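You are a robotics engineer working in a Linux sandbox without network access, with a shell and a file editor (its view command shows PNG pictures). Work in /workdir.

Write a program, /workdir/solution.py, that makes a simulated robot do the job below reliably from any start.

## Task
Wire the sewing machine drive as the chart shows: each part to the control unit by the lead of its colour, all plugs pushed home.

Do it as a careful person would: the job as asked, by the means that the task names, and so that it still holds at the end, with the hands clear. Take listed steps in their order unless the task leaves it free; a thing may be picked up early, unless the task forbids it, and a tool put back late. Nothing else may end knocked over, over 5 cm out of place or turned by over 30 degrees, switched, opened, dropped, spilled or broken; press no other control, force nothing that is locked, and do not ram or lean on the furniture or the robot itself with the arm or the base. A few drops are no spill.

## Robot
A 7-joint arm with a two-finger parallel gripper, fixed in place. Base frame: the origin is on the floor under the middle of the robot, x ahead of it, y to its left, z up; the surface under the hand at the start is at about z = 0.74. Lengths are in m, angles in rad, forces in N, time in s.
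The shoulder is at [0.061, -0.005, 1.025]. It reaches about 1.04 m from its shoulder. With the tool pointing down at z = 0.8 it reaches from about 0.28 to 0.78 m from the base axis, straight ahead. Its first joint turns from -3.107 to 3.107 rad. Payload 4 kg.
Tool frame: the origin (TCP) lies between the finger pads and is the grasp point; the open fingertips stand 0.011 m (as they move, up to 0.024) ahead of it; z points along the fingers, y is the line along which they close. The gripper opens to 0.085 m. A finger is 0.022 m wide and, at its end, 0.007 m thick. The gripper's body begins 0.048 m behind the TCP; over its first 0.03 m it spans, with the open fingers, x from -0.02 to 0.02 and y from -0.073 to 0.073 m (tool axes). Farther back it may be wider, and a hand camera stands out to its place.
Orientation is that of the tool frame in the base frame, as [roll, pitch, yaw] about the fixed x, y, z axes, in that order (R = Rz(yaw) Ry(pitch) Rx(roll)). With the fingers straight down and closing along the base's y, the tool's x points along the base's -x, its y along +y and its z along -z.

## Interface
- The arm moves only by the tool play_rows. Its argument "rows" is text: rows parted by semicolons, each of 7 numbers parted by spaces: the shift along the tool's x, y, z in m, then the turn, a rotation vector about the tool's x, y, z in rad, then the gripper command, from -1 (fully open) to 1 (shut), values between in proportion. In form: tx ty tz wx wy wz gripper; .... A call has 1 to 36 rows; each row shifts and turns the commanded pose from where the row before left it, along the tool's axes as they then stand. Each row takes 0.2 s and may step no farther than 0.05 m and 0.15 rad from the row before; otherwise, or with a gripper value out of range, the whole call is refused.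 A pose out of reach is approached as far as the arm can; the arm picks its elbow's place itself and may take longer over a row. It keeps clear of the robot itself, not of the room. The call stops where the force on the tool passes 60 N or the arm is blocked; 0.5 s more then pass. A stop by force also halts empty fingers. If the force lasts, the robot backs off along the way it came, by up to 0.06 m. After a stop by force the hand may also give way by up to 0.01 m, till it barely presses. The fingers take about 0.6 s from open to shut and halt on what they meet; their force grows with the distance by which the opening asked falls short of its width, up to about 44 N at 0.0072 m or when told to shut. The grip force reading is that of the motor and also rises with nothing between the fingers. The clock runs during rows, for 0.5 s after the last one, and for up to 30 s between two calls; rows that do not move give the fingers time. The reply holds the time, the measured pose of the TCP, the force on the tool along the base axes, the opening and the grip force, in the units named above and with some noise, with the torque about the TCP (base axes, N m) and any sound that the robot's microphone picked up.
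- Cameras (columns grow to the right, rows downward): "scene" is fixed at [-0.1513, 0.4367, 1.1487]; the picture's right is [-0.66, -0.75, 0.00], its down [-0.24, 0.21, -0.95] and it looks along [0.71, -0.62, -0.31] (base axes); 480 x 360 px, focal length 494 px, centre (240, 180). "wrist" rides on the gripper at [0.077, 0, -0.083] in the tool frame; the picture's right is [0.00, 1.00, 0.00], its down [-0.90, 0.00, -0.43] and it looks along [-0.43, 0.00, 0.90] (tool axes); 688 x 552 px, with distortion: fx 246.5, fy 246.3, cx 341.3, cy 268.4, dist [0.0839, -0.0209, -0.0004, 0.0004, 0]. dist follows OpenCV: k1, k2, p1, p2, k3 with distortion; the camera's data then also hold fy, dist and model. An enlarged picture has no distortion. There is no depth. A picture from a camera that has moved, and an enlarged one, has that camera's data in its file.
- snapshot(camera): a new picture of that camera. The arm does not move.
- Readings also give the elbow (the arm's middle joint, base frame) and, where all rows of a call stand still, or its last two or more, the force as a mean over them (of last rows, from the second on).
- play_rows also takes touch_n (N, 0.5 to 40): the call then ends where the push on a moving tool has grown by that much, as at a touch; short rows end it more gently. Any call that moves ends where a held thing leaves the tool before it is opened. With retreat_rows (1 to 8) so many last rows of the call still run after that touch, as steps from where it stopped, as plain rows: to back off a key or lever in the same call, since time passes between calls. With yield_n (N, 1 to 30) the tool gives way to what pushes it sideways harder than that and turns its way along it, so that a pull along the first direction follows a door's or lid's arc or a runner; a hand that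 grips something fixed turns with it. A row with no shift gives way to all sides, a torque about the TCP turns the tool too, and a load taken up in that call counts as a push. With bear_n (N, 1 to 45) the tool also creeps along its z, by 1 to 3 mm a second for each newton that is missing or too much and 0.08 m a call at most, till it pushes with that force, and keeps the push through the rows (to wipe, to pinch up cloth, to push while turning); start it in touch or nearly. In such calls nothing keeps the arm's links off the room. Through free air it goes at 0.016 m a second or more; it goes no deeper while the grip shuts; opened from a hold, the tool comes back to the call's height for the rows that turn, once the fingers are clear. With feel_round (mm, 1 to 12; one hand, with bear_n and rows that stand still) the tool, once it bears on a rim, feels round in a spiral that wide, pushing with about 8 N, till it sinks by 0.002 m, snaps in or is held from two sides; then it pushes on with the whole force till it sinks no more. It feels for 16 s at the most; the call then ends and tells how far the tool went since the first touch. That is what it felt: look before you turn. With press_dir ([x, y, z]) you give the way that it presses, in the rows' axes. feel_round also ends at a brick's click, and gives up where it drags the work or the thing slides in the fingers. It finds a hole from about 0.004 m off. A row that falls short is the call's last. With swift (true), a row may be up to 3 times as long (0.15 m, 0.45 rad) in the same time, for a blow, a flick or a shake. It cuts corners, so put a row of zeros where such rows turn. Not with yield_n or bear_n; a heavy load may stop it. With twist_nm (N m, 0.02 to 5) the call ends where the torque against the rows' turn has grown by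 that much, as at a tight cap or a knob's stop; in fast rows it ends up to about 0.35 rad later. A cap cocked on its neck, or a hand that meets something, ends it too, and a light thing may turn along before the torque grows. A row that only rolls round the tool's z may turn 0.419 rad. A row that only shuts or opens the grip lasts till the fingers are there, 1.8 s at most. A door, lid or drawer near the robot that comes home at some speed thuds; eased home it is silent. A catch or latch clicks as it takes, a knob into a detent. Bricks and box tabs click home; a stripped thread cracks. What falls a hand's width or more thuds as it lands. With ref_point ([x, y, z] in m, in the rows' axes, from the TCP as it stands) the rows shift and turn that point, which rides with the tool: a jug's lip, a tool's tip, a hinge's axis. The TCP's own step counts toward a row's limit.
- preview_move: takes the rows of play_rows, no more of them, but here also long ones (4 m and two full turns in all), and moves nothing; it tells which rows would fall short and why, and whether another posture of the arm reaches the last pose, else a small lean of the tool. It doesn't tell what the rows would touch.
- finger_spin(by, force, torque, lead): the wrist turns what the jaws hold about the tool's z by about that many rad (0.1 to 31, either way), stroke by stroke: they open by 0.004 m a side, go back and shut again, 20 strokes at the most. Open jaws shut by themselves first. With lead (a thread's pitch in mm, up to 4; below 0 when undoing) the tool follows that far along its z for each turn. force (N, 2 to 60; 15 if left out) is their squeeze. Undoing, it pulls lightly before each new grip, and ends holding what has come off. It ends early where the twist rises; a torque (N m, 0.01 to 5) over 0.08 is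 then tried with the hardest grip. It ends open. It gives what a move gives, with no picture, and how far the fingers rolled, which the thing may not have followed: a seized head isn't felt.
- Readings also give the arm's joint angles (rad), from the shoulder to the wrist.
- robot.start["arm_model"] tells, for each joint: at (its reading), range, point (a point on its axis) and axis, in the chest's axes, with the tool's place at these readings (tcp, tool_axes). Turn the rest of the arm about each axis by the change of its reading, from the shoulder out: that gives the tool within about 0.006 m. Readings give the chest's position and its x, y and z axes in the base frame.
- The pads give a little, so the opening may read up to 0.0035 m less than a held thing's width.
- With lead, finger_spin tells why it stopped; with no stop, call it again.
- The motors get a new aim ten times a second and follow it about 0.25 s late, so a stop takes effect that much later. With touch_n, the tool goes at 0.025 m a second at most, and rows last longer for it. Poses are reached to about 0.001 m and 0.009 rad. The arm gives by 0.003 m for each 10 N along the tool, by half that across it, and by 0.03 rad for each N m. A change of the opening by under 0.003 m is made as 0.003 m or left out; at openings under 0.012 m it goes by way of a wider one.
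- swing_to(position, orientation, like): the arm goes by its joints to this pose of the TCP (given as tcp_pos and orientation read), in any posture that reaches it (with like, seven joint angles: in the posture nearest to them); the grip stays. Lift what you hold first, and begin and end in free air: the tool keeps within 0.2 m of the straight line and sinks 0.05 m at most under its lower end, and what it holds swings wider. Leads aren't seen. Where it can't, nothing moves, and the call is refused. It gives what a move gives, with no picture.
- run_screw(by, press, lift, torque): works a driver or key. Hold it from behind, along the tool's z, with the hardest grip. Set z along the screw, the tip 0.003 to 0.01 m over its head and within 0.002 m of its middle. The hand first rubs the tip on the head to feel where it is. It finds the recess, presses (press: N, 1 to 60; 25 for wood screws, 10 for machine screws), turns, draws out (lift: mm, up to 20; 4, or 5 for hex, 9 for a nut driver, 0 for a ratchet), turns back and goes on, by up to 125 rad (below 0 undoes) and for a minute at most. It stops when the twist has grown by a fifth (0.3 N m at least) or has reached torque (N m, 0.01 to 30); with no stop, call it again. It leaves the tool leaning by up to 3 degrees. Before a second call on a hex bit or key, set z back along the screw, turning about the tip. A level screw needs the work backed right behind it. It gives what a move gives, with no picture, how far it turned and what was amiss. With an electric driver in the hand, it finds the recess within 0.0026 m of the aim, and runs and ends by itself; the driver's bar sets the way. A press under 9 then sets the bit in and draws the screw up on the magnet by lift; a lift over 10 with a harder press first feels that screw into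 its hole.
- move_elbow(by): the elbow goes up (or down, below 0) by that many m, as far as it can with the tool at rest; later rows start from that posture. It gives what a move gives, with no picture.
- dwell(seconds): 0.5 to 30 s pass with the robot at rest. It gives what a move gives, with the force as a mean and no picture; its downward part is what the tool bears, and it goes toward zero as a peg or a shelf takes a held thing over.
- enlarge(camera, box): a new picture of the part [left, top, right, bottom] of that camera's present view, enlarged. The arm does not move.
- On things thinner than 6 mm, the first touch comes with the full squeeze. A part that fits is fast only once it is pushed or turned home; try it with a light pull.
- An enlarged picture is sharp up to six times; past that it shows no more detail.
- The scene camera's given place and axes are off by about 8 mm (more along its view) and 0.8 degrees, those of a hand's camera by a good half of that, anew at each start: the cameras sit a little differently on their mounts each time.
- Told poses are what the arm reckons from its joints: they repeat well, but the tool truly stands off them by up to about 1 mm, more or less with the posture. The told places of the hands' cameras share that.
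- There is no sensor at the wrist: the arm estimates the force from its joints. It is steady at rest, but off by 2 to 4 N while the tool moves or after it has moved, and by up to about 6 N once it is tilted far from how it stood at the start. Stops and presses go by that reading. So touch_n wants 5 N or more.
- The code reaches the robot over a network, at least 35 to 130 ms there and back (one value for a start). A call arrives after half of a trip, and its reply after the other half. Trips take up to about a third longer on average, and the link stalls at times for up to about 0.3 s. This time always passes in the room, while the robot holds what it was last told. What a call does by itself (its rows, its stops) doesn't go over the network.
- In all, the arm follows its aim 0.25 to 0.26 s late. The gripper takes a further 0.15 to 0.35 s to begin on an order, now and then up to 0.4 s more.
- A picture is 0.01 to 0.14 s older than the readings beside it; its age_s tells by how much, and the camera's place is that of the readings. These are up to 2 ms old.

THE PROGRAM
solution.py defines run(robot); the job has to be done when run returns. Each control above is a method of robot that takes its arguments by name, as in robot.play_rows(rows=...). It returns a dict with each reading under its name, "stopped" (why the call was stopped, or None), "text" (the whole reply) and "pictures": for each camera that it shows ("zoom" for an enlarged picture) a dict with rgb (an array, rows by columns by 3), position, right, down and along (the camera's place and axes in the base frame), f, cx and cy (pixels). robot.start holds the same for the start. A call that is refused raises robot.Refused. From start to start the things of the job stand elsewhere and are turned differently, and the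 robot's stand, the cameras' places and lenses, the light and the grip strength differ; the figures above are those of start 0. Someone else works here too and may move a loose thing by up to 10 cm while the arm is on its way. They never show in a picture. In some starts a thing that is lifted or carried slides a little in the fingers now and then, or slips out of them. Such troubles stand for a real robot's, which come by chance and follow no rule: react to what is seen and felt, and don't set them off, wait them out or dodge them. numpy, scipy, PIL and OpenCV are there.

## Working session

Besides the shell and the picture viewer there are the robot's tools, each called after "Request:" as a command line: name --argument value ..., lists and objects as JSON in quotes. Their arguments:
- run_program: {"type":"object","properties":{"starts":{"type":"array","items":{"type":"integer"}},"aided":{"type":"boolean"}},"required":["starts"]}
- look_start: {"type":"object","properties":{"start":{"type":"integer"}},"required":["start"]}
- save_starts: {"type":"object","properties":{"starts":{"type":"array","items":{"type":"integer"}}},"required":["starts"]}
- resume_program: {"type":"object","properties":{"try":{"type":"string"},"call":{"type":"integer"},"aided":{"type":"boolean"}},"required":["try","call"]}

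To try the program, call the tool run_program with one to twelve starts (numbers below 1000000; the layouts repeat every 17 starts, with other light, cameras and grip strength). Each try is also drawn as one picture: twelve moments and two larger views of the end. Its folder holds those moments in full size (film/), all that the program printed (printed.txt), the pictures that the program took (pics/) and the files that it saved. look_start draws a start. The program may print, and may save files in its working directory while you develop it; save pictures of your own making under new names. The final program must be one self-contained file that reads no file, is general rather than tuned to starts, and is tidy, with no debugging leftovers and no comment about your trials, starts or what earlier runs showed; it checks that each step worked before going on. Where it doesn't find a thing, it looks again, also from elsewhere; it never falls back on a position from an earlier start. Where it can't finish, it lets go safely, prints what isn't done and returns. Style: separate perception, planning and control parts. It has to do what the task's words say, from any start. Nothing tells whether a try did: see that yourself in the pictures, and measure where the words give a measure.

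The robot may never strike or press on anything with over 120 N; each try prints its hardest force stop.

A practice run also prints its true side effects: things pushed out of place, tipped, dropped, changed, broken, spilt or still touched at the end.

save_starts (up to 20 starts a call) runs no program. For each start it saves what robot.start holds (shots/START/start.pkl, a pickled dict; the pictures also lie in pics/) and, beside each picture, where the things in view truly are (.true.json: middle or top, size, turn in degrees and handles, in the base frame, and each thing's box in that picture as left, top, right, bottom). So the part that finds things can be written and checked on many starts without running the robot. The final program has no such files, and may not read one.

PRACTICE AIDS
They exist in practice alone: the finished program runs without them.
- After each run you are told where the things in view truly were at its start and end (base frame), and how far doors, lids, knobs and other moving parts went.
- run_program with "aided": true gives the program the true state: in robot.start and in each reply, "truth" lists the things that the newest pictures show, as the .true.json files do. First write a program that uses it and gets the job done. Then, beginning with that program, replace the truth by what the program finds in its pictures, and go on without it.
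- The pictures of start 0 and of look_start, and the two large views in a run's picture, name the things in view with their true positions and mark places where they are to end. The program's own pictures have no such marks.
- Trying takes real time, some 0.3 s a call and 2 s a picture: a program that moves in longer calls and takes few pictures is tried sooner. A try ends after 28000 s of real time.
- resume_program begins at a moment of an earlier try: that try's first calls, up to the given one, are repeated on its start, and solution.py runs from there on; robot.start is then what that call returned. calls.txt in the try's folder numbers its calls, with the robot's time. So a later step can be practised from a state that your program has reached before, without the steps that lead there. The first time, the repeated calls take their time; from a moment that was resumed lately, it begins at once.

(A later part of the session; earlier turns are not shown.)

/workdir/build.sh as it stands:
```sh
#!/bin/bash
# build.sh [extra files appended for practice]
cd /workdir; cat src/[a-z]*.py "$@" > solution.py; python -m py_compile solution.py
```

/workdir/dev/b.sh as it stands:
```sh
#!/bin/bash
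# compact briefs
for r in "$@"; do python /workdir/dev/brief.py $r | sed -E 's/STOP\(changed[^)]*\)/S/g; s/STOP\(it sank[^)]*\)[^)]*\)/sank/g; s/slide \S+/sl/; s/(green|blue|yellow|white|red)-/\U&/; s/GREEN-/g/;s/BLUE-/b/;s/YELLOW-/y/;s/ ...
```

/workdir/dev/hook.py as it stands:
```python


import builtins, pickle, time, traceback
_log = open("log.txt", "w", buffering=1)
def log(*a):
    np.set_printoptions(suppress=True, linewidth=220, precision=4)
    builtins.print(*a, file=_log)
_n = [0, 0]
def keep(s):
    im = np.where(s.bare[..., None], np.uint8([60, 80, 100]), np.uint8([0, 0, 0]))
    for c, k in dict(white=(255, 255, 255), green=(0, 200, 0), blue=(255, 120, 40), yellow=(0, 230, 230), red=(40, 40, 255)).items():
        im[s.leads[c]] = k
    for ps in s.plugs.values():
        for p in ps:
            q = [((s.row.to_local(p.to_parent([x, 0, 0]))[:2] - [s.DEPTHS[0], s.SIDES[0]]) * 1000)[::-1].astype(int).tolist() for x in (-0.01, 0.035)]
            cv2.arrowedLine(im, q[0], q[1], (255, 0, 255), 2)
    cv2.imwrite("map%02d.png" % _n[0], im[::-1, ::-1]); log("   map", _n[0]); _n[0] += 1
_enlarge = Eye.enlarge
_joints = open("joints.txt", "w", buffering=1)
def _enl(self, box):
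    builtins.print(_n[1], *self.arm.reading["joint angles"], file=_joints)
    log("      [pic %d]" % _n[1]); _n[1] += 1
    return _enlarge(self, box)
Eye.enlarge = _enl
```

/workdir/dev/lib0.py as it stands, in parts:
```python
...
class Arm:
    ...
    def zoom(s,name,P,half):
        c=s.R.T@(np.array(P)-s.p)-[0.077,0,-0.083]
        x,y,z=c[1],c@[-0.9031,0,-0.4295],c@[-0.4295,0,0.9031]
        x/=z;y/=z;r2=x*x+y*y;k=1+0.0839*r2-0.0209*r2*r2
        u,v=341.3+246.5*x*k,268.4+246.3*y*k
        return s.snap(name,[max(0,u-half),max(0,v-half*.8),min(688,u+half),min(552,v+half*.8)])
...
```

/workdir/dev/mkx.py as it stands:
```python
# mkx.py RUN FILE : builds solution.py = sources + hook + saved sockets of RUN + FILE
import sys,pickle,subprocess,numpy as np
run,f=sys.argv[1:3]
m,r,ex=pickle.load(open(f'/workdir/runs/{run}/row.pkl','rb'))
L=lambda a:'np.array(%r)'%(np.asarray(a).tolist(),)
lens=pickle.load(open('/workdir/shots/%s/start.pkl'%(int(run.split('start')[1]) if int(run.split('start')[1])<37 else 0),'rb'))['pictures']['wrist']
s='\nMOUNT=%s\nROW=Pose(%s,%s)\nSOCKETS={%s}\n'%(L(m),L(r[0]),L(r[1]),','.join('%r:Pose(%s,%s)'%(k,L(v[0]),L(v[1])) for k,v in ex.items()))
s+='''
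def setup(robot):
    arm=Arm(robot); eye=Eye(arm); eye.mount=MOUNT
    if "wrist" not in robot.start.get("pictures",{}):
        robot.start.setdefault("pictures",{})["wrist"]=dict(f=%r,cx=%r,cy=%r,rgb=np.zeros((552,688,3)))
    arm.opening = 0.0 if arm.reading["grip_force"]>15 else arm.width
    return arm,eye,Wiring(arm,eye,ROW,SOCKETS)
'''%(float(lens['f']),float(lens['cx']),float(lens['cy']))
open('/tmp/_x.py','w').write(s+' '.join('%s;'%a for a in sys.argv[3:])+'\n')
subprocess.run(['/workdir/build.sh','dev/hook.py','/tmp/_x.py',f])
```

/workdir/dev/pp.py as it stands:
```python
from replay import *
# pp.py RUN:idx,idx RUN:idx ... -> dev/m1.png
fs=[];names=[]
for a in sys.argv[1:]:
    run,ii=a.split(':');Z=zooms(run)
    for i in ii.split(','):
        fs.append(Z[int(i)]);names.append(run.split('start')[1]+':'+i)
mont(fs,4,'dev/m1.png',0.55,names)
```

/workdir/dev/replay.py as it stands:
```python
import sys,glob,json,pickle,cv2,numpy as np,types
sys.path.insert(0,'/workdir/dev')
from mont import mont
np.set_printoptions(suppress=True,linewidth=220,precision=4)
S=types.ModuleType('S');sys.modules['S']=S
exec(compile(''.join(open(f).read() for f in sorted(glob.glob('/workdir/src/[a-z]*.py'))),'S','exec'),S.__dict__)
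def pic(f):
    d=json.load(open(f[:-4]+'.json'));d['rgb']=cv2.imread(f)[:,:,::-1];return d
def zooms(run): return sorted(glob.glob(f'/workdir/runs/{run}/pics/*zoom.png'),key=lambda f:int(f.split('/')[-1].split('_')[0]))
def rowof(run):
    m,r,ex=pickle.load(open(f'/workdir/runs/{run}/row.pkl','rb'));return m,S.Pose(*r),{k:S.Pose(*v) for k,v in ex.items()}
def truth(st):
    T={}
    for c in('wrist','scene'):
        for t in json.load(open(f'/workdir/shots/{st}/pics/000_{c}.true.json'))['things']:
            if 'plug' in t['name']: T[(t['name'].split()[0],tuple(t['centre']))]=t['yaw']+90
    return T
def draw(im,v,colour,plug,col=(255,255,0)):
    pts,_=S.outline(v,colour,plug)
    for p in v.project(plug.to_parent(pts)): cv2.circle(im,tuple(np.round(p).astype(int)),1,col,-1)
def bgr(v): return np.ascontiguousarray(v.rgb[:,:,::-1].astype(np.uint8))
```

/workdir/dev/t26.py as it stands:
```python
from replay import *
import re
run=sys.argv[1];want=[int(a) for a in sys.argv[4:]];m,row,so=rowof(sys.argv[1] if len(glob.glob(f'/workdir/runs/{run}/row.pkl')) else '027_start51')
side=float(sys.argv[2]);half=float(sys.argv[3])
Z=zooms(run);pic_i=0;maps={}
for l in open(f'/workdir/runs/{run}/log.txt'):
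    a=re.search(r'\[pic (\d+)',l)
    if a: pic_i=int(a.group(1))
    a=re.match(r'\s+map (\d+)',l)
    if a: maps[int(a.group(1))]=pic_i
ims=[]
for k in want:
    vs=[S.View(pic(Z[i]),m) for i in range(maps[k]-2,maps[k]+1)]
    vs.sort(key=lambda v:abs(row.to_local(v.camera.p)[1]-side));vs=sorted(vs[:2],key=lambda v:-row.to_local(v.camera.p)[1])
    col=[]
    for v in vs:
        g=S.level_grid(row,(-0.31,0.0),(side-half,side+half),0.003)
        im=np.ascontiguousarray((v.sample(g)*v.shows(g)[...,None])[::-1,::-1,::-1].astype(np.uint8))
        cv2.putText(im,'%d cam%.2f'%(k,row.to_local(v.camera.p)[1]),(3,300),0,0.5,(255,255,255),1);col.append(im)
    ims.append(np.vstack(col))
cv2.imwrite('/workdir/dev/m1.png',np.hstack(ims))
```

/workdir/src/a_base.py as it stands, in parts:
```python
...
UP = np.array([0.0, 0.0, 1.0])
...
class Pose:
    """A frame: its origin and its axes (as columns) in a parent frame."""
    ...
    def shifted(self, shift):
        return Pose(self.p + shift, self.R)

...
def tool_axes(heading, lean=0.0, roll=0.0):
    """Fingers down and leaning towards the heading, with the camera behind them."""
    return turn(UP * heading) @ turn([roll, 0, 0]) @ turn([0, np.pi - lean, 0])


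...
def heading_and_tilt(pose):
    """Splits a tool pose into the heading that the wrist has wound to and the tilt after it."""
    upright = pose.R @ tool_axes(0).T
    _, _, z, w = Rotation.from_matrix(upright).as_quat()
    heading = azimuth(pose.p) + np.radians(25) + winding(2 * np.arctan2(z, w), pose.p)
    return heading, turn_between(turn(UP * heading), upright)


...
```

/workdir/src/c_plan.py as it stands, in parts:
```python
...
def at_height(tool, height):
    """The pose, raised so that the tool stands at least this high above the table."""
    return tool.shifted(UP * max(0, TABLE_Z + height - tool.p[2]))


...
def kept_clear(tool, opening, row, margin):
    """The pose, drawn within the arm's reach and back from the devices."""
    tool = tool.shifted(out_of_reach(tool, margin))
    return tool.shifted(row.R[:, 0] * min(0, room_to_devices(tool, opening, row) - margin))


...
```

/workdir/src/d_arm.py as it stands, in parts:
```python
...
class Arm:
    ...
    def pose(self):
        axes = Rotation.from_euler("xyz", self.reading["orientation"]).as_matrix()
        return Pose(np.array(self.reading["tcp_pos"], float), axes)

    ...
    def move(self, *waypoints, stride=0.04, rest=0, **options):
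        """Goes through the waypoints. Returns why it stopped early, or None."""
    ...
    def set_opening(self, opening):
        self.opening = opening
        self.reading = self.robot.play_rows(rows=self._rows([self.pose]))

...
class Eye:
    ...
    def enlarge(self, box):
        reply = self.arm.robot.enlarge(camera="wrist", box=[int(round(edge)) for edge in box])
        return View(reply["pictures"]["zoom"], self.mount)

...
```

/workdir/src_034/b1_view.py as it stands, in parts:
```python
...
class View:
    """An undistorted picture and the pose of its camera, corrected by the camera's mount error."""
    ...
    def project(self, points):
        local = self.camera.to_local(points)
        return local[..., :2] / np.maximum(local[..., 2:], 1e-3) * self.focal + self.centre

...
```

Request:
run_program --starts '[56,59,60,61,64,65]'

```text
start 56: the program ran to its end; ended at 1006 s after 553 calls; force stops 0; side effects: none; picture: runs/035_start56/film.png
truly, at the start (base frame, m): green lead middle [0.646, 0.095, 0.744]; green plug middle [0.532, 0.175, 0.746], turned 46.0 degrees; green plug middle [0.559, 0.209, 0.746], turned 45.0 degrees; blue lead middle [0.551, 0.103, 0.743]; blue plug middle [0.421, 0.163, 0.746], turned 58.0 degrees; blue plug middle [0.447, 0.197, 0.746], turned 50.0 degrees; yellow lead middle [0.34, 0.475, 0.743]; yellow plug middle [0.388, 0.342, 0.746], turned -151.0 degrees; yellow plug middle [0.428, 0.364, 0.746], turned -151.0 degrees; white lead middle [0.322, 0.598, 0.743]; white plug middle [0.38, 0.488, 0.746], turned -168.0 degrees; white plug middle [0.425, 0.498, 0.746], turned -168.0 degrees; red lead middle [0.593, 0.32, 0.743]; red plug middle [0.479, 0.389, 0.746], turned 61.0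 degrees; red plug middle [0.501, 0.429, 0.746], turned 61.0 degrees
truly, at the end (base frame, m): green lead middle [0.299, 0.488, 0.757]; green plug middle [0.286, 0.647, 0.782], turned -45.0 degrees; green plug middle [0.464, 0.47, 0.782], turned -46.0 degrees; blue lead middle [0.348, 0.395, 0.76]; blue plug middle [0.393, 0.542, 0.782], turned -45.0 degrees; blue plug middle [0.494, 0.441, 0.782], turned -45.0 degrees; yellow lead middle [0.488, 0.26, 0.76]; yellow plug middle [0.647, 0.287, 0.782], turned -45.0 degrees; yellow plug middle [0.524, 0.41, 0.782], turned -44.0 degrees; white lead middle [0.604, 0.196, 0.771]; white plug middle [0.552, 0.379, 0.782], turned -43.0 degrees; white plug middle [0.78, 0.152, 0.782], turned -47.0 degrees; red lead middle [0.573, 0.204, 0.763]; red plug middle [0.582, 0.35, 0.782], turned -45.0 degrees; red plug middle [0.717, 0.215, 0.782], turned -45.0 degrees
All ten plugs are home.

start 59: the program ran to its end; ended at 955 s after 574 calls; force stops 0; side effects: none; picture: runs/035_start59/film.png
truly, at the start (base frame, m): green lead middle [0.702, 0.034, 0.743]; green plug middle [0.568, 0.079, 0.746], turned 62.0 degrees; green plug middle [0.59, 0.12, 0.746], turned 62.0 degrees; blue lead middle [0.484, 0.094, 0.743]; blue plug middle [0.365, 0.172, 0.746], turned 47.0 degrees; blue plug middle [0.396, 0.206, 0.746], turned 47.0 degrees; yellow lead middle [0.344, 0.323, 0.743]; yellow plug middle [0.43, 0.238, 0.746], turned -154.0 degrees; yellow plug middle [0.471, 0.258, 0.746], turned -154.0 degrees; white lead middle [0.233, 0.444, 0.743]; white plug middle [0.336, 0.349, 0.746], turned -123.0 degrees; white plug middle [0.361, 0.388, 0.746], turned -123.0 degrees; red lead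 middle [0.57, 0.077, 0.747]; red plug middle [0.515, 0.204, 0.746], turned 13.0 degrees; red plug middle [0.56, 0.214, 0.746], turned 13.0 degrees
truly, at the end (base frame, m): green lead middle [0.387, 0.397, 0.77]; green plug middle [0.287, 0.576, 0.782], turned -43.0 degrees; green plug middle [0.464, 0.399, 0.782], turned -43.0 degrees; blue lead middle [0.344, 0.331, 0.759]; blue plug middle [0.393, 0.471, 0.782], turned -45.0 degrees; blue plug middle [0.494, 0.37, 0.782], turned -45.0 degrees; yellow lead middle [0.501, 0.178, 0.761]; yellow plug middle [0.647, 0.216, 0.782], turned -45.0 degrees; yellow plug middle [0.523, 0.34, 0.782], turned -46.0 degrees; white lead middle [0.599, 0.186, 0.776]; white plug middle [0.779, 0.081, 0.782], turned 133.0 degrees; white plug middle [0.552, 0.309, 0.781], turned -45.0 degrees; red lead middle [0.559, 0.119, 0.76]; red plug middle [0.582, 0.279, 0.782], turned -45.0 degrees; red plug middle [0.717, 0.144, 0.782], turned -45.0 degrees
Setback: something is in the fingers' way
All ten plugs are home.

start 60: the program ran to its end; ended at 1454 s after 855 calls; force stops 9, the hardest at 78 N; side effects: none; picture: runs/035_start60/film.png
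truly, at the start (base frame, m): green lead middle [0.617, 0.043, 0.743]; green plug middle [0.544, 0.164, 0.746], turned 22.0 degrees; green plug middle [0.587, 0.181, 0.746], turned 22.0 degrees; blue lead middle [0.583, 0.16, 0.745]; blue plug middle [0.466, 0.234, 0.746], turned 51.0 degrees; blue plug middle [0.495, 0.27, 0.746], turned 51.0 degrees; yellow lead middle [0.333, 0.426, 0.744]; yellow plug middle [0.4, 0.301, 0.746], turned -144.0 degrees; yellow plug middle [0.435, 0.33, 0.746], turned -138.0 degrees; white lead middle [0.306, 0.52, 0.744]; white plug middle [0.421, 0.444, 0.746], turned -115.0 degrees; white plug middle [0.442, 0.482, 0.746], turned -114.0 degrees; red lead middle [0.65, 0.218, 0.743]; red plug middle [0.542, 0.306, 0.746], turned 41.0 degrees; red plug middle [0.577, 0.336, 0.746], turned 41.0 degrees
truly, at the end (base frame, m): green lead middle [0.365, 0.471, 0.768]; green plug middle [0.286, 0.647, 0.781], turned -45.0 degrees; green plug middle [0.464, 0.47, 0.782], turned -46.0 degrees; blue lead middle [0.38, 0.394, 0.761]; blue plug middle [0.393, 0.542, 0.782], turned -45.0 degrees; blue plug middle [0.494, 0.441, 0.782], turned -45.0 degrees; yellow lead middle [0.493, 0.253, 0.762]; yellow plug middle [0.647, 0.287, 0.782], turned -45.0 degrees; yellow plug middle [0.524, 0.41, 0.782], turned -44.0 degrees; white lead middle [0.593, 0.203, 0.763]; white plug middle [0.552, 0.38, 0.782], turned -45.0 degrees; white plug middle [0.78, 0.151, 0.782], turned 135.0 degrees; red lead middle [0.586, 0.222, 0.767]; red plug middle [0.581, 0.35, 0.782], turned -82.0 degrees; red plug middle [0.717, 0.215, 0.782], turned -50.0 degrees
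Setback: stopped in row 5: the force on the tool changed by as much as was asked; the commanded pose now lies on the row's line, as far along as the tool got
Setback: stopped in row 4: the force on the tool passed its limit at 75 N (the readings are from after the stop); the commanded pose is now the measured one
Setback: stopped in row 3: the force on the tool passed its limit at 75 N (the readings are from after the stop); the commanded pose is now the measured one
Setback: stopped in row 3: the force on the tool passed its limit at 68 N (the readings are from after the stop); the commanded pose is now the measured one
Setback: stopped in row 3: the force on the tool passed its limit at 65 N (the readings are from after the stop); the commanded pose is now the measured one
Setback: the plug isn't in the fingers as it should be
Setback: the plug isn't in its socket
All ten plugs are home.

start 61: the program ran to its end; ended at 1032 s after 607 calls; force stops 0; side effects: none; picture: runs/035_start61/film.png
truly, at the start (base frame, m): green lead middle [0.709, 0.079, 0.743]; green plug middle [0.58, 0.137, 0.746], turned 57.0 degrees; green plug middle [0.605, 0.175, 0.746], turned 57.0 degrees; blue lead middle [0.518, 0.076, 0.743]; blue plug middle [0.478, 0.212, 0.746], turned 7.0 degrees; blue plug middle [0.523, 0.218, 0.746], turned 7.0 degrees; yellow lead middle [0.192, 0.511, 0.744]; yellow plug middle [0.248, 0.381, 0.746], turned -148.0 degrees; yellow plug middle [0.285, 0.405, 0.746], turned -146.0 degrees; white lead middle [0.244, 0.554, 0.744]; white plug middle [0.361, 0.47, 0.746], turned -116.0 degrees; white plug middle [0.373, 0.515, 0.746], turned -123.0 degrees; red lead middle [0.648, 0.15, 0.747]; red plug middle [0.558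, 0.253, 0.746], turned 34.0 degrees; red plug middle [0.596, 0.279, 0.746], turned 34.0 degrees
truly, at the end (base frame, m): green lead middle [0.338, 0.451, 0.767]; green plug middle [0.499, 0.435, 0.782], turned -46.0 degrees; green plug middle [0.322, 0.612, 0.782], turned -45.0 degrees; blue lead middle [0.389, 0.376, 0.763]; blue plug middle [0.428, 0.506, 0.782], turned -45.0 degrees; blue plug middle [0.529, 0.405, 0.782], turned -46.0 degrees; yellow lead middle [0.627, 0.24, 0.765]; yellow plug middle [0.683, 0.252, 0.782], turned -45.0 degrees; yellow plug middle [0.559, 0.375, 0.782], turned -44.0 degrees; white lead middle [0.659, 0.184, 0.762]; white plug middle [0.587, 0.344, 0.782], turned -44.0 degrees; white plug middle [0.816, 0.116, 0.782], turned -45.0 degrees; red lead middle [0.611, 0.187, 0.755]; red plug middle [0.752, 0.18, 0.782], turned -46.0 degrees; red plug middle [0.617, 0.315, 0.782], turned -44.0 degrees
All ten plugs are home.

start 64: the program ran to its end; ended at 1377 s after 812 calls; force stops 0; side effects: none; picture: runs/035_start64/film.png
truly, at the start (base frame, m): green lead middle [0.688, 0.05, 0.743]; green plug middle [0.55, 0.083, 0.746], turned 67.0 degrees; green plug middle [0.568, 0.126, 0.746], turned 67.0 degrees; blue lead middle [0.565, 0.05, 0.743]; blue plug middle [0.464, 0.151, 0.746], turned 36.0 degrees; blue plug middle [0.501, 0.177, 0.746], turned 36.0 degrees; yellow lead middle [0.297, 0.288, 0.743]; yellow plug middle [0.41, 0.203, 0.746], turned -117.0 degrees; yellow plug middle [0.431, 0.244, 0.746], turned -117.0 degrees; white lead middle [0.237, 0.472, 0.743]; white plug middle [0.366, 0.419, 0.746], turned -103.0 degrees; white plug middle [0.376, 0.464, 0.746],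 turned -103.0 degrees; red lead middle [0.591, 0.205, 0.743]; red plug middle [0.47, 0.275, 0.746], turned 50.0 degrees; red plug middle [0.499, 0.31, 0.746], turned 50.0 degrees
truly, at the end (base frame, m): green lead middle [0.322, 0.426, 0.762]; green plug middle [0.286, 0.577, 0.782], turned -44.0 degrees; green plug middle [0.464, 0.399, 0.782], turned -45.0 degrees; blue lead middle [0.415, 0.308, 0.76]; blue plug middle [0.393, 0.471, 0.782], turned -45.0 degrees; blue plug middle [0.494, 0.37, 0.782], turned -45.0 degrees; yellow lead middle [0.567, 0.241, 0.773]; yellow plug middle [0.523, 0.34, 0.782], turned -46.0 degrees; yellow plug middle [0.647, 0.216, 0.782], turned -45.0 degrees; white lead middle [0.627, 0.196, 0.76]; white plug middle [0.552, 0.309, 0.781], turned -119.0 degrees; white plug middle [0.78, 0.081, 0.782], turned -44.0 degrees; red lead middle [0.561, 0.209, 0.77]; red plug middle [0.582, 0.279, 0.781], turned -44.0 degrees; red plug middle [0.716, 0.145, 0.782], turned -47.0 degrees
Setback: something is in the fingers' way
Setback: the fingers closed to 0.0 mm
Setback: stopped in row 10: the force on the tool changed by as much as was asked; the commanded pose now lies on the row's line, as far along as the tool got
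Setback: something is in the fingers' way
Setback: stopped in row 4: the force on the tool changed by as much as was asked; the commanded pose now lies on the row's line, as far along as the tool got
All ten plugs are home.

start 65: the program ran to its end; ended at 1400 s after 796 calls; force stops 2, the hardest at 62 N; side effects: none; picture: runs/035_start65/film.png
truly, at the start (base frame, m): green lead middle [0.639, -0.009, 0.743]; green plug middle [0.532, 0.083, 0.746], turned 40.0 degrees; green plug middle [0.567, 0.113, 0.746], turned 40.0 degrees; blue lead middle [0.481, 0.045, 0.743]; blue plug middle [0.383, 0.148, 0.746], turned 34.0 degrees; blue plug middle [0.421, 0.174, 0.746], turned 34.0 degrees; yellow lead middle [0.328, 0.354, 0.743]; yellow plug middle [0.419, 0.244, 0.746], turned -131.0 degrees; yellow plug middle [0.449, 0.279, 0.746], turned -131.0 degrees; white lead middle [0.322, 0.501, 0.743]; white plug middle [0.41, 0.391, 0.746], turned -132.0 degrees; white plug middle [0.44, 0.426, 0.746], turned -132.0 degrees; red lead middle [0.599, 0.122, 0.743]; red plug middle [0.514, 0.237, 0.746], turned 7.0 degrees; red plug middle [0.559, 0.242, 0.746], turned 7.0 degrees
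truly, at the end (base frame, m): green lead middle [0.387, 0.4, 0.762]; green plug middle [0.286, 0.577, 0.782], turned -45.0 degrees; green plug middle [0.464, 0.399, 0.782], turned -43.0 degrees; blue lead middle [0.379, 0.307, 0.771]; blue plug middle [0.393, 0.471, 0.782], turned -44.0 degrees; blue plug middle [0.494, 0.37, 0.782], turned -45.0 degrees; yellow lead middle [0.482, 0.211, 0.77]; yellow plug middle [0.647, 0.216, 0.782], turned -47.0 degrees; yellow plug middle [0.523, 0.34, 0.782], turned -46.0 degrees; white lead middle [0.597, 0.188, 0.77]; white plug middle [0.78, 0.081, 0.782], turned 133.0 degrees; white plug middle [0.552, 0.309, 0.781], turned 135.0 degrees; red lead middle [0.549, 0.205, 0.764]; red plug middle [0.581, 0.279, 0.781], turned -46.0 degrees; red plug middle [0.716, 0.145, 0.782], turned -47.0 degrees
Setback: the plug isn't in the fingers as it should be
Setback: the fingers closed to 0.0 mm
All ten plugs are home.
```

```bash
cd /workdir; dev/b.sh 035_start60 035_start65; grep -nE "passed its limit|blocked" -B3 runs/035_start60/log.txt | cut -c1-260 | head -70
```

```text
== 035_start60;m0p25 bu g0 F40s 0.2 |;m1p33 bp g0 F35s 0.3 |;m2p41 rp C(0.240,0.024,h0.002) IND41 put;m3p48 wu C(0.144,0.024,h0.002) IND32 put;m4p55 wp g0 F27s -0.0 |;m5p63 wu C(0.088,0.024,h0.006) IND12 put;m6p70 wu g0 F33s 0.4 |;m7p78 gu g0 low F28s 0.1 |;m8p86 gp g5 low feel F28s 0.1 |;m9p94 ru g15 sl STOP(passed its limit at 66 N (the ) low S [p95]!changed by as much as was as put STOP(passed its limit at 75 N (the ) [p95]!passed its limit at 75 N (th STOP(passed its limit at 78 N (the ) STOP(passed its limit a;m10p99 rp C(0.140,0.024,h0.002) IND129 put S low S;m11p106 ru C(0.064,0.024,h0.023) IND52 put;m12p113 rp g0 low F28s -0.1 |;m13p121 ru g11 sl low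 [p124]held0.58,5.9,-11 [p124]!the plug isn't in the finger put;m14p128 ru g0 low F27s 0.2 |;m15p136 yu g38 low F33s 0.5 |;m16p144 yp g9 sl F28s 0.4 | 3.3 F31 B8.2 3.0 F28 B8.2 0.9 | 0.1 | 0.4 | 0.2 | 6.4? | [p155]!the plug isn't in its socket;m17p159 wu C(0.090,0.026,h0.010) IND32 put;m18p164 wu g0 F32s 0.3 | 0.8 | 0.1 | 0.2 | 0.4 | 0.3 | 0.4 | 0.2 | 1.8 B16.0 1.9 F50 B7.5 0.2 | 0.4 | 0.9 F50 B7.1 0.5 |;
== 035_start65;m0p25 rp g0 F29s 0.5 |;m1p33 ru g1 feel F27 3.6 F35 B6.7s 0.0 |;m2p42 wu C(0.248,0.024,h0.002) IND35 put;m3p49 wu g0 feel F32s 0.2 |;m4p57 wp g87 F27s 0.3 |;m5p65 gu g44 low F35s 0.4 |;m6p73 gp g124 sl low [p76]held0.58,4.3,4 [p76]!the plug isn't in the finger put;m7p80 gp g3 S low STOP(it sank and bears again, or is) feel F35s 0.1 |;m8p88 bp g0 F37s 0.4 |;m9p96 bu g0 F23s 0.1 |;m10p104 yu C(0.088,0.024,h0.002) IND62 put STOP(the held thing left the tool) low;m11p111 yp g0 low F25s 0.8 F45 B8.0 0.8 |;m12p120 yu meas0.48 C(0.088,0.024,h0.035) IND258 put;m13p127 yu C(0.112,0.024,h0.002) IND276 [p130]!the fingers closed to 0.0 mm;m14p134 yu IND185 sl put;m15p139 yu IND110 put;m16p144 yu g0 sl low F30s 0.7 | 0.5 | 0.3 | 0.5 | 0.8 STOP(passed its limit at 62 N (the ) B8.0 1.5 F34 B8.0 1.1 | 1.3 STOP(passed its limit at 62 N (the ) B8.5 1.5 F33 B8.5 1.0 | 0.6 | 0.3 | 0.7 | 0.3 | 0.1 |;
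218-   grasp cost 15 direct True open 23 tilt [ -0. -16.   0.] down [ 0. -1. -0.] [-0.1  0.8 -0.4]
219-   width 13.3
220-   slide 0.04
221:     stop: stopped in row 15: the force on the tool passed its limit at 66 N (the ; ([0.169, 0.613, -0.663, 1.726, -2.513, -0.742, -0.749], [0.4994, 0.2936, 0.8934], [3.108, 0.253, -2.768], [9.4, 8.5, -14.1], 0.0129)
--
224-   SETBACK stopped in row 5: the force on the tool changed by as much as was asked; the commanded pose now lies on the row's line, as far along as the tool got 
225-   put down at [-131.  -82.    6.] -9 roll 0
226-     stop: stopped in row 6: the force on the tool changed by as much as was aske ; 
227:     stop: stopped in row 4: the force on the tool passed its limit at 75 N (the  ; ([0.059, 0.606, -0.735, 1.855, -2.4, -0.599, -0.62], [0.4934, 0.2787, 0.8816], [3.129, 0.319, -2.55], [10.6, 10.6, -13.9], 0.0296)
228:   SETBACK stopped in row 4: the force on the tool passed its limit at 75 N (the readings are from after the stop); the commanded pose is now the measured one 
229:     stop: stopped in row 3: the force on the tool passed its limit at 78 N (the  ; ([0.073, 0.585, -0.731, 1.845, -2.409, -0.616, -0.661], [0.4945, 0.2821, 0.8919], [3.128, 0.328, -2.592], [16.2, 11.9, -22.7], 0.0289)
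230:     stop: stopped in row 3: the force on the tool passed its limit at 75 N (the  ; ([0.073, 0.59, -0.744, 1.81, -2.428, -0.654, -0.665], [0.4983, 0.2855, 0.898], [3.122, 0.319, -2.616], [14.9, 11.7, -20.8], 0.0292)
231:   SETBACK stopped in row 3: the force on the tool passed its limit at 75 N (the readings are from after the stop); the commanded pose is now the measured one 
232:     stop: stopped in row 3: the force on the tool passed its limit at 72 N (the  ; ([0.082, 0.579, -0.737, 1.813, -2.426, -0.649, -0.698], [0.4984, 0.2869, 0.9006], [3.119, 0.329, -2.644], [16.8, 11.1, -22.3], 0.0289)
233:     stop: stopped in row 3: the force on the tool passed its limit at 68 N (the  ; ([0.087, 0.59, -0.745, 1.78, -2.442, -0.688, -0.698], [0.5017, 0.2896, 0.9048], [3.115, 0.314, -2.663], [13.3, 10.5, -21.7], 0.0289)
234:   SETBACK stopped in row 3: the force on the tool passed its limit at 68 N (the readings are from after the stop); the commanded pose is now the measured one 
235:     stop: stopped in row 3: the force on the tool passed its limit at 68 N (the  ; ([0.093, 0.586, -0.738, 1.782, -2.443, -0.695, -0.723], [0.4995, 0.2879, 0.9042], [3.115, 0.309, -2.686], [12.2, 9.0, -20.7], 0.0289)
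236:     stop: stopped in row 3: the force on the tool passed its limit at 65 N (the  ; ([0.096, 0.595, -0.745, 1.754, -2.457, -0.726, -0.721], [0.502, 0.29, 0.9066], [3.112, 0.295, -2.7], [11.6, 7.8, -20.9], 0.0292)
237:   SETBACK stopped in row 3: the force on the tool passed its limit at 65 N (the readings are from after the stop); the commanded pose is now the measured one 
238:     stop: stopped in row 3: the force on the tool passed its limit at 65 N (the  ; ([0.099, 0.593, -0.744, 1.756, -2.463, -0.735, -0.74], [0.4998, 0.2886, 0.9068], [3.112, 0.288, -2.721], [11.2, 9.9, -19.2], 0.0292)
```

```bash
cd /workdir && grep -nE "passed its limit|blocked" -B4 -A3 runs/035_start65/log.txt | cut -c1-280 | head -40
```

```text
380-   gap 0 0.61 [-0.5  0.6  0.4] roll 0
381-   RESULT ('yellow', 'part') 0.5
382-      [pic 152]
383-   gap 0 0.62 [-0.8  1.1  0.1] roll 2
384:     stop: stopped in row 3: the force on the tool passed its limit at 62 N (the  ; ([0.251, 0.853, -0.003, 2.222, -2.58, 0.801, -0.042], [0.5521, 0.2514, 0.786], [-3.138, 0.859, -2.351], [-6.8, -2.2, 5.3], 0.008)
385-     behind 0.008 [0.  1.2 0.2] [-47.   8.  19.] 
386-      [pic 153]
387-   gap 0 0.62 [-1.5  0.5 -0. ] roll -1
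--
391-   gap 0 0.62 [-1.1  0.1  0. ] roll -2
392-   RESULT ('red', 'unit') 1.1
393-      [pic 155]
394-   gap 0 0.95 [-1.3  0.6  0.5] roll 3
395:     stop: stopped in row 2: the force on the tool passed its limit at 62 N (the  ; ([0.536, 0.864, 0.222, 2.295, -2.634, 0.944, -0.187], [0.5228, 0.281, 0.7856], [-3.138, 0.867, -2.356], [-3.9, -2.3, 3.7], 0.0085)
396-     behind 0.0085 [ 0.8  0.9 -0.5] [ 2. -2.  0.] 
397-      [pic 156]
398-   gap 0 0.95 [-1.5  0.1  0.5] roll -1
```

```bash
cd /workdir && sed -n 212,246p runs/035_start60/log.txt | cut -c1-150 | grep -v "passed its" ; ls runs/035_start60/film | head -20; cd dev; python t26.py 035_start60 -0.13 0.26 9 10 11; cp m1.png m2.png; cd ..; python dev/pp.py 035_start60:94,95,96,97
```

```text
   map 9
   order red yellow {'green': {'white'}, 'blue': {'green', 'red'}, 'yellow': {'blue', 'red'}, 'white': {'green'}}
STEP ('red', 'unit')
      [pic 94]
      [pic 95]
   measure red [0.78 0.78 0.78 0.78] [0.4787 0.3217 0.7438] [ 89.6  -0.7 -30.8]
   grasp cost 15 direct True open 23 tilt [ -0. -16.   0.] down [ 0. -1. -0.] [-0.1  0.8 -0.4]
   width 13.3
   slide 0.04
   low carry
     stop: stopped in row 5: the force on the tool changed by as much as was aske ; ([0.077, 0.674, -0.719, 1.82, -2.412, -0.613, -0.562], [0.4933, 0.
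   SETBACK stopped in row 5: the force on the tool changed by as much as was asked; the commanded pose now lies on the row's line, as far along as the
   put down at [-131.  -82.    6.] -9 roll 0
     stop: stopped in row 6: the force on the tool changed by as much as was aske ; 
      [pic 96]
      [pic 97]
      [pic 98]
survey t=764 y[(-175,12,-98),(-138,-3,-100)] r[(-121,-84,-68),(-147,-64,-83)] [0.894, 0.77, -0.853, 1.122, -2.585, -1.471, -0.859]
   map 10
   order red yellow {'green': {'white'}, 'blue': {'green'}, 'yellow': {'blue'}, 'white': {'green'}, 'red': {'white'}}
STEP ('red', 'part')
      [pic 99]
00_0s.png
01_45s.png
02_83s.png
03_127s.png
04_205s.png
05_321s.png
06_420s.png
07_615s.png
08_849s.png
09_1058s.png
10_1264s.png
11_1454s.png
```

View /workdir/dev/m2.png

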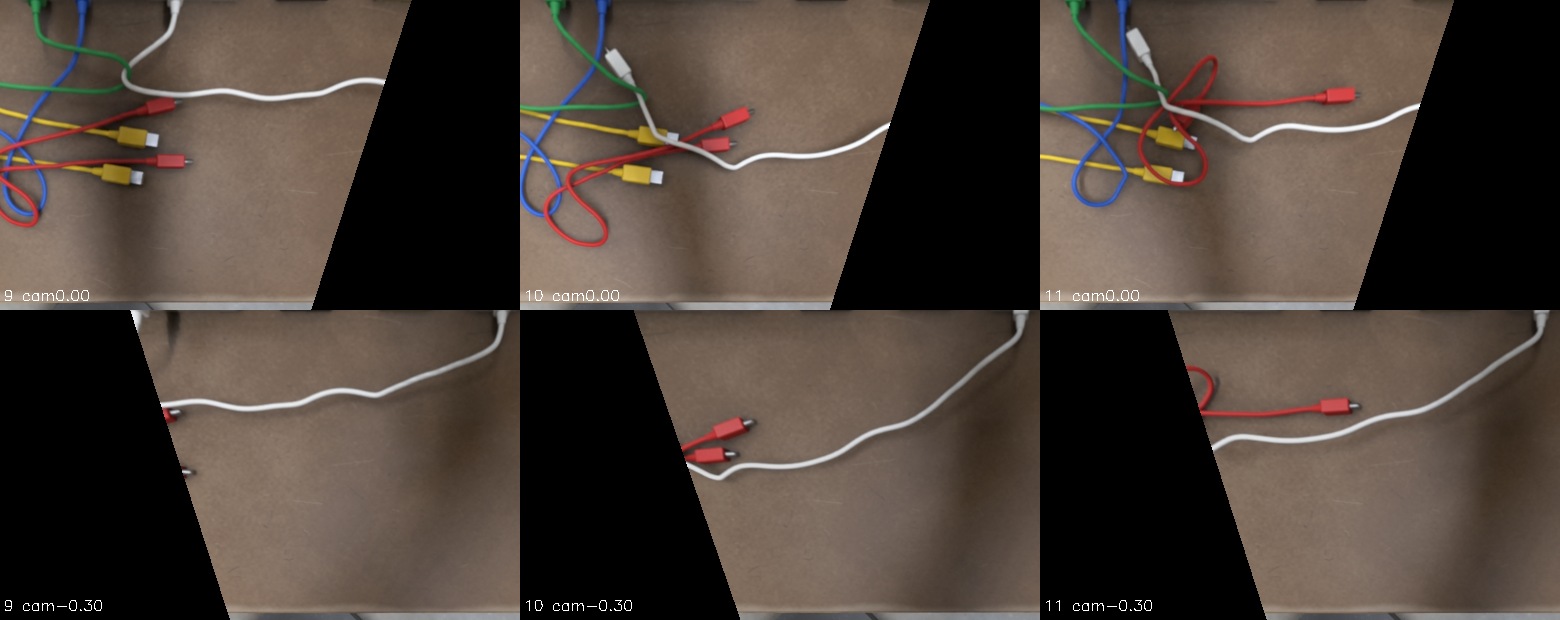

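```bash
cd /workdir && n=$(grep -n enlarge runs/035_start60/calls.txt | sed -n '96p' | cut -d: -f1); sed -n "$n,+34p" runs/035_start60/calls.txt | cut -c1-60 | tr '\n' ';'
```

```text
394 710.7 s enlarge;395 711.1 s preview_move;396 712.9 s play_rows;397 713.9 s play_rows;398 715.6 s play_rows;399 716.8 s play_rows;400 719.1 s play_rows;401 723.7 s play_rows;402 724.8 s play_rows;403 727.4 s play_rows;404 731.1 s play_rows;405 733.0 s play_rows;406 735.0 s play_rows;407 735.9 s play_rows;408 737.3 s play_rows;409 739.6 s play_rows;410 740.3 s play_rows;411 741.3 s play_rows;412 742.4 s play_rows;413 743.5 s play_rows;414 744.3 s play_rows;415 745.2 s play_rows;416 746.2 s play_rows;417 747.3 s play_rows;418 748.1 s play_rows;419 749.0 s play_rows;420 750.1 s play_rows;421 751.2 s play_rows;422 752.0 s play_rows;423 752.9 s play_rows;424 754.0 s play_rows;425 757.0 s play_rows;426 757.0 s enlarge;427 760.2 s play_rows;428 760.3 s enlarge;
```

```bash
cd /workdir && cat > dev/x6.py <<'E'
def run(robot):
    arm, eye, w = setup(robot)
    def look():
        eye.enlarge([170, 200, 510, 472])
        sc = robot.snapshot(camera="scene")["pictures"]["scene"]
        c = View(sc, np.zeros(6)).project(arm.pose.p)
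        robot.enlarge(camera="scene", box=[int(np.clip(c[0] - 60, 0, 360)), int(c[1] - 45), int(np.clip(c[0] - 60, 0, 360)) + 120, int(c[1] + 45)])
        log(arm.pose.p, arm.force, arm.width)
    look()
    log(arm.move(arm.pose.shifted(0.08 * UP), rest=2, touch_n=8))
    look()
E
python dev/mkx.py 035_start60 dev/x6.py
```

```text
(no output)
```

Request:
resume_program --try "035_start60" --call 408

```text
start 60: the program ran to its end; ended at 739 s after 7 calls; force stops 1, the hardest at 66 N; side effects: md white lead is still touched; picture: runs/036_start60/film.png
truly, at the start (base frame, m): green lead middle [0.617, 0.043, 0.743]; green plug middle [0.544, 0.164, 0.746], turned 22.0 degrees; green plug middle [0.587, 0.181, 0.746], turned 22.0 degrees; blue lead middle [0.583, 0.16, 0.745]; blue plug middle [0.466, 0.234, 0.746], turned 51.0 degrees; blue plug middle [0.495, 0.27, 0.746], turned 51.0 degrees; yellow lead middle [0.333, 0.426, 0.744]; yellow plug middle [0.4, 0.301, 0.746], turned -144.0 degrees; yellow plug middle [0.435, 0.33, 0.746], turned -138.0 degrees; white lead middle [0.306, 0.52, 0.744]; white plug middle [0.421, 0.444, 0.746], turned -115.0 degrees; white plug middle [0.442, 0.482, 0.746], turned -114.0 degrees; red lead middle [0.65, 0.218, 0.743]; red plug middle [0.542, 0.306, 0.746], turned 41.0 degrees; red plug middle [0.577, 0.336, 0.746], turned 41.0 degrees
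truly, at the end (base frame, m): green lead middle [0.39, 0.464, 0.793]; green plug middle [0.287, 0.647, 0.782], turned -42.0 degrees; green plug middle [0.464, 0.469, 0.783], turned -42.0 degrees; blue lead middle [0.36, 0.412, 0.758]; blue plug middle [0.393, 0.542, 0.782], turned -45.0 degrees; blue plug middle [0.494, 0.441, 0.782], turned -45.0 degrees; yellow lead middle [0.342, 0.427, 0.743]; yellow plug middle [0.4, 0.303, 0.746], turned -143.0 degrees; yellow plug middle [0.437, 0.318, 0.746], turned -144.0 degrees; white lead middle [0.576, 0.246, 0.813]; white plug middle [0.549, 0.38, 0.782], turned 104.0 degrees; white plug middle [0.778, 0.152, 0.782], turned 129.0 degrees; red lead middle [0.377, 0.315, 0.754]; red plug middle [0.474, 0.27, 0.747], turned -129.0 degrees; red plug middle [0.505, 0.275, 0.748], turned -22.0 degrees; wiring chart middle [0.692, 0.644, 0.873], turned -47.0 degrees
```

```bash
cd /workdir && cat runs/036_start60/log.txt | cut -c1-200; python dev/pp.py 036_start60:0,1,2,3 && python - <<'E'
import cv2,glob,numpy as np
fs=sorted(glob.glob('/workdir/runs/036_start60/pics/*zoom.png'))
ims=[cv2.resize(cv2.imread(f),(640,500)) for f in fs]
cv2.imwrite('/workdir/dev/m1.png',np.vstack([np.hstack(ims[:2]),np.hstack(ims[2:4])]))
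E
```

```text
      [pic 0]
[0.4807 0.2646 0.8426] [10.3 14.5 -5.1] 0.0309
     stop: stopped in row 1: the force on the tool changed by as much as was aske ; 
stopped in row 1: the force on the tool changed by as much as was asked; the commanded pose now lies on the row's line, as far along as the tool got
      [pic 1]
[0.4839 0.2685 0.8508] [ 6.  8. -4.] 0.0303
```

View /workdir/dev/m1.png

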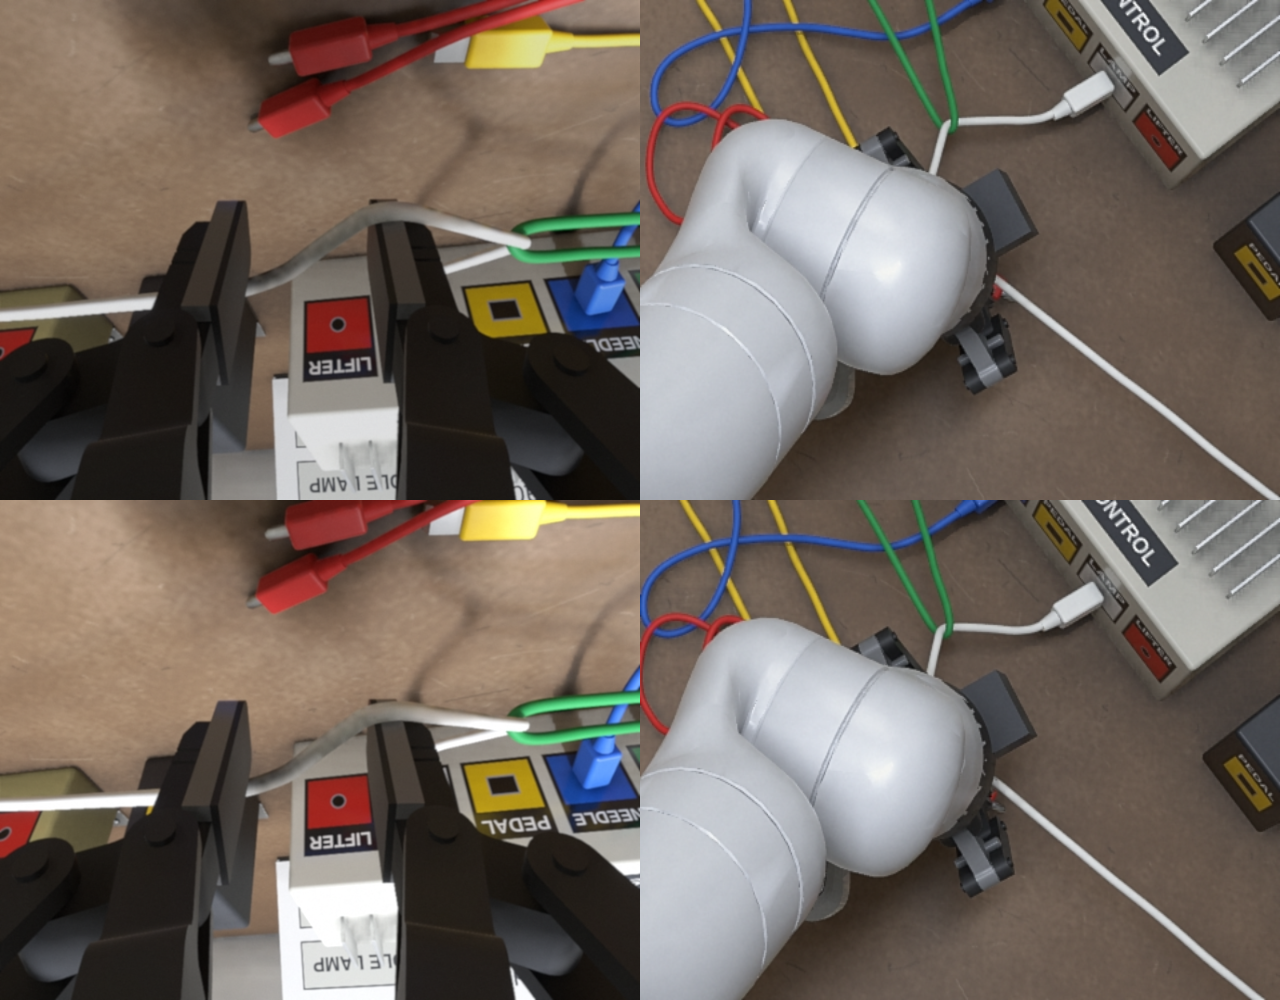

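```bash
cd /workdir && cat > dev/x6.py <<'E'
def run(robot):
    arm, eye, w = setup(robot)
    def look(name):
        eye.enlarge([170, 200, 510, 472])
        log(name, arm.pose.p, round(np.degrees(heading_and_tilt(arm.pose)[0])), arm.force, arm.reading["wrist_torque"], arm.width)
    look("start")
    for swing in SWINGS:
        pull = arm.force / np.linalg.norm(arm.force)
        tool = Pose(arm.pose.p + 0.03 * pull, tool_axes(heading_and_tilt(arm.pose)[0] + swing))
        log(arm.move(kept_clear(at_height(tool, 0.06), OPEN, w.row, 0.005), rest=2, touch_n=10))
        look("slack")
        arm.set_opening(OPEN)
        look("open")
        r = arm.move(at_height(arm.pose, 0.22), rest=2, touch_n=10)
        look("lift %s" % r)
        if not r: break
E
python dev/mkx.py 035_start60 dev/x6.py "SWINGS=[0,0,-1.1]" "OPEN=0.05"
```

```text
(no output)
```

Request:
resume_program --try "035_start60" --call 408

```text
start 60: the program ran to its end; ended at 752 s after 13 calls; force stops 0; side effects: none; picture: runs/037_start60/film.png
truly, at the start (base frame, m): green lead middle [0.617, 0.043, 0.743]; green plug middle [0.544, 0.164, 0.746], turned 22.0 degrees; green plug middle [0.587, 0.181, 0.746], turned 22.0 degrees; blue lead middle [0.583, 0.16, 0.745]; blue plug middle [0.466, 0.234, 0.746], turned 51.0 degrees; blue plug middle [0.495, 0.27, 0.746], turned 51.0 degrees; yellow lead middle [0.333, 0.426, 0.744]; yellow plug middle [0.4, 0.301, 0.746], turned -144.0 degrees; yellow plug middle [0.435, 0.33, 0.746], turned -138.0 degrees; white lead middle [0.306, 0.52, 0.744]; white plug middle [0.421, 0.444, 0.746], turned -115.0 degrees; white plug middle [0.442, 0.482, 0.746], turned -114.0 degrees; red lead middle [0.65, 0.218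, 0.743]; red plug middle [0.542, 0.306, 0.746], turned 41.0 degrees; red plug middle [0.577, 0.336, 0.746], turned 41.0 degrees
truly, at the end (base frame, m): green lead middle [0.385, 0.464, 0.784]; green plug middle [0.287, 0.647, 0.782], turned -43.0 degrees; green plug middle [0.463, 0.469, 0.782], turned -44.0 degrees; blue lead middle [0.36, 0.412, 0.758]; blue plug middle [0.393, 0.542, 0.782], turned -45.0 degrees; blue plug middle [0.494, 0.441, 0.782], turned -45.0 degrees; yellow lead middle [0.342, 0.427, 0.743]; yellow plug middle [0.4, 0.303, 0.746], turned -143.0 degrees; yellow plug middle [0.437, 0.318, 0.746], turned -144.0 degrees; white lead middle [0.578, 0.236, 0.794]; white plug middle [0.55, 0.379, 0.783], turned 111.0 degrees; white plug middle [0.779, 0.151, 0.782], turned 132.0 degrees; red lead middle [0.377, 0.315, 0.754]; red plug middle [0.474, 0.27, 0.747], turned -129.0 degrees; red plug middle [0.505, 0.275, 0.748], turned -22.0 degrees; wiring chart middle [0.692, 0.644, 0.873], turned -47.0 degrees
```

```bash
cd /workdir && r=$(ls runs | tail -1); echo $r; grep -v "pic " runs/$r/log.txt | cut -c1-60,150-260 | head -30;  grep -E "^(start|slack|open|lift)" runs/$r/log.txt | sed -E 's/stopped in row.*tool got/STOP/'; n=$(ls runs/$r/pics/*zoom.png | wc -l); python dev/pp.py $r:$(seq -s, 0 $((n-1)))
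```

```text
037_start60
start [0.4807 0.2646 0.8426] 36 [10.3 14.5 -5.1] [0.19, 0.43
None
slack [0.4934 0.2811 0.8341] 37 [1.82 0.69 0.87] [-0.2, 0.21
open [0.4949 0.2798 0.8341] 36 [3.38 0.68 0.82] [0.02, 0.46,
     stop: stopped in row 2: the force on the tool changed b2807, 0.8669], [-3.128, 0.0, -2.52], [5.9, 3.7, -3.8], 0.0493)
lift stopped in row 2: the force on the tool changed by as m got [0.5001 0.2807 0.8669] 36 [ 5.9  3.7 -3.8] [-0.21, 0.12, -0.24] 0.0493
None
slack [0.519  0.2953 0.8534] 36 [-0.98  1.43  1.13] [-0.02, 
open [0.519  0.2953 0.8536] 36 [-1.11  1.19  1.11] [-0.03, 0
lift None [0.5196 0.2946 0.9607] 36 [ 1.23  1.78 -0.46] [-0.
start [0.4807 0.2646 0.8426] 36 [10.3 14.5 -5.1] [0.19, 0.43, -0.69] 0.0309
slack [0.4934 0.2811 0.8341] 37 [1.82 0.69 0.87] [-0.2, 0.21, -0.15] 0.0299
open [0.4949 0.2798 0.8341] 36 [3.38 0.68 0.82] [0.02, 0.46, -0.35] 0.05
lift STOP [0.5001 0.2807 0.8669] 36 [ 5.9  3.7 -3.8] [-0.21, 0.12, -0.24] 0.0493
slack [0.519  0.2953 0.8534] 36 [-0.98  1.43  1.13] [-0.02, 0.09, -0.29] 0.05
open [0.519  0.2953 0.8536] 36 [-1.11  1.19  1.11] [-0.03, 0.05, -0.26] 0.05
lift None [0.5196 0.2946 0.9607] 36 [ 1.23  1.78 -0.46] [-0.17, 0.5, -0.23] 0.05
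```

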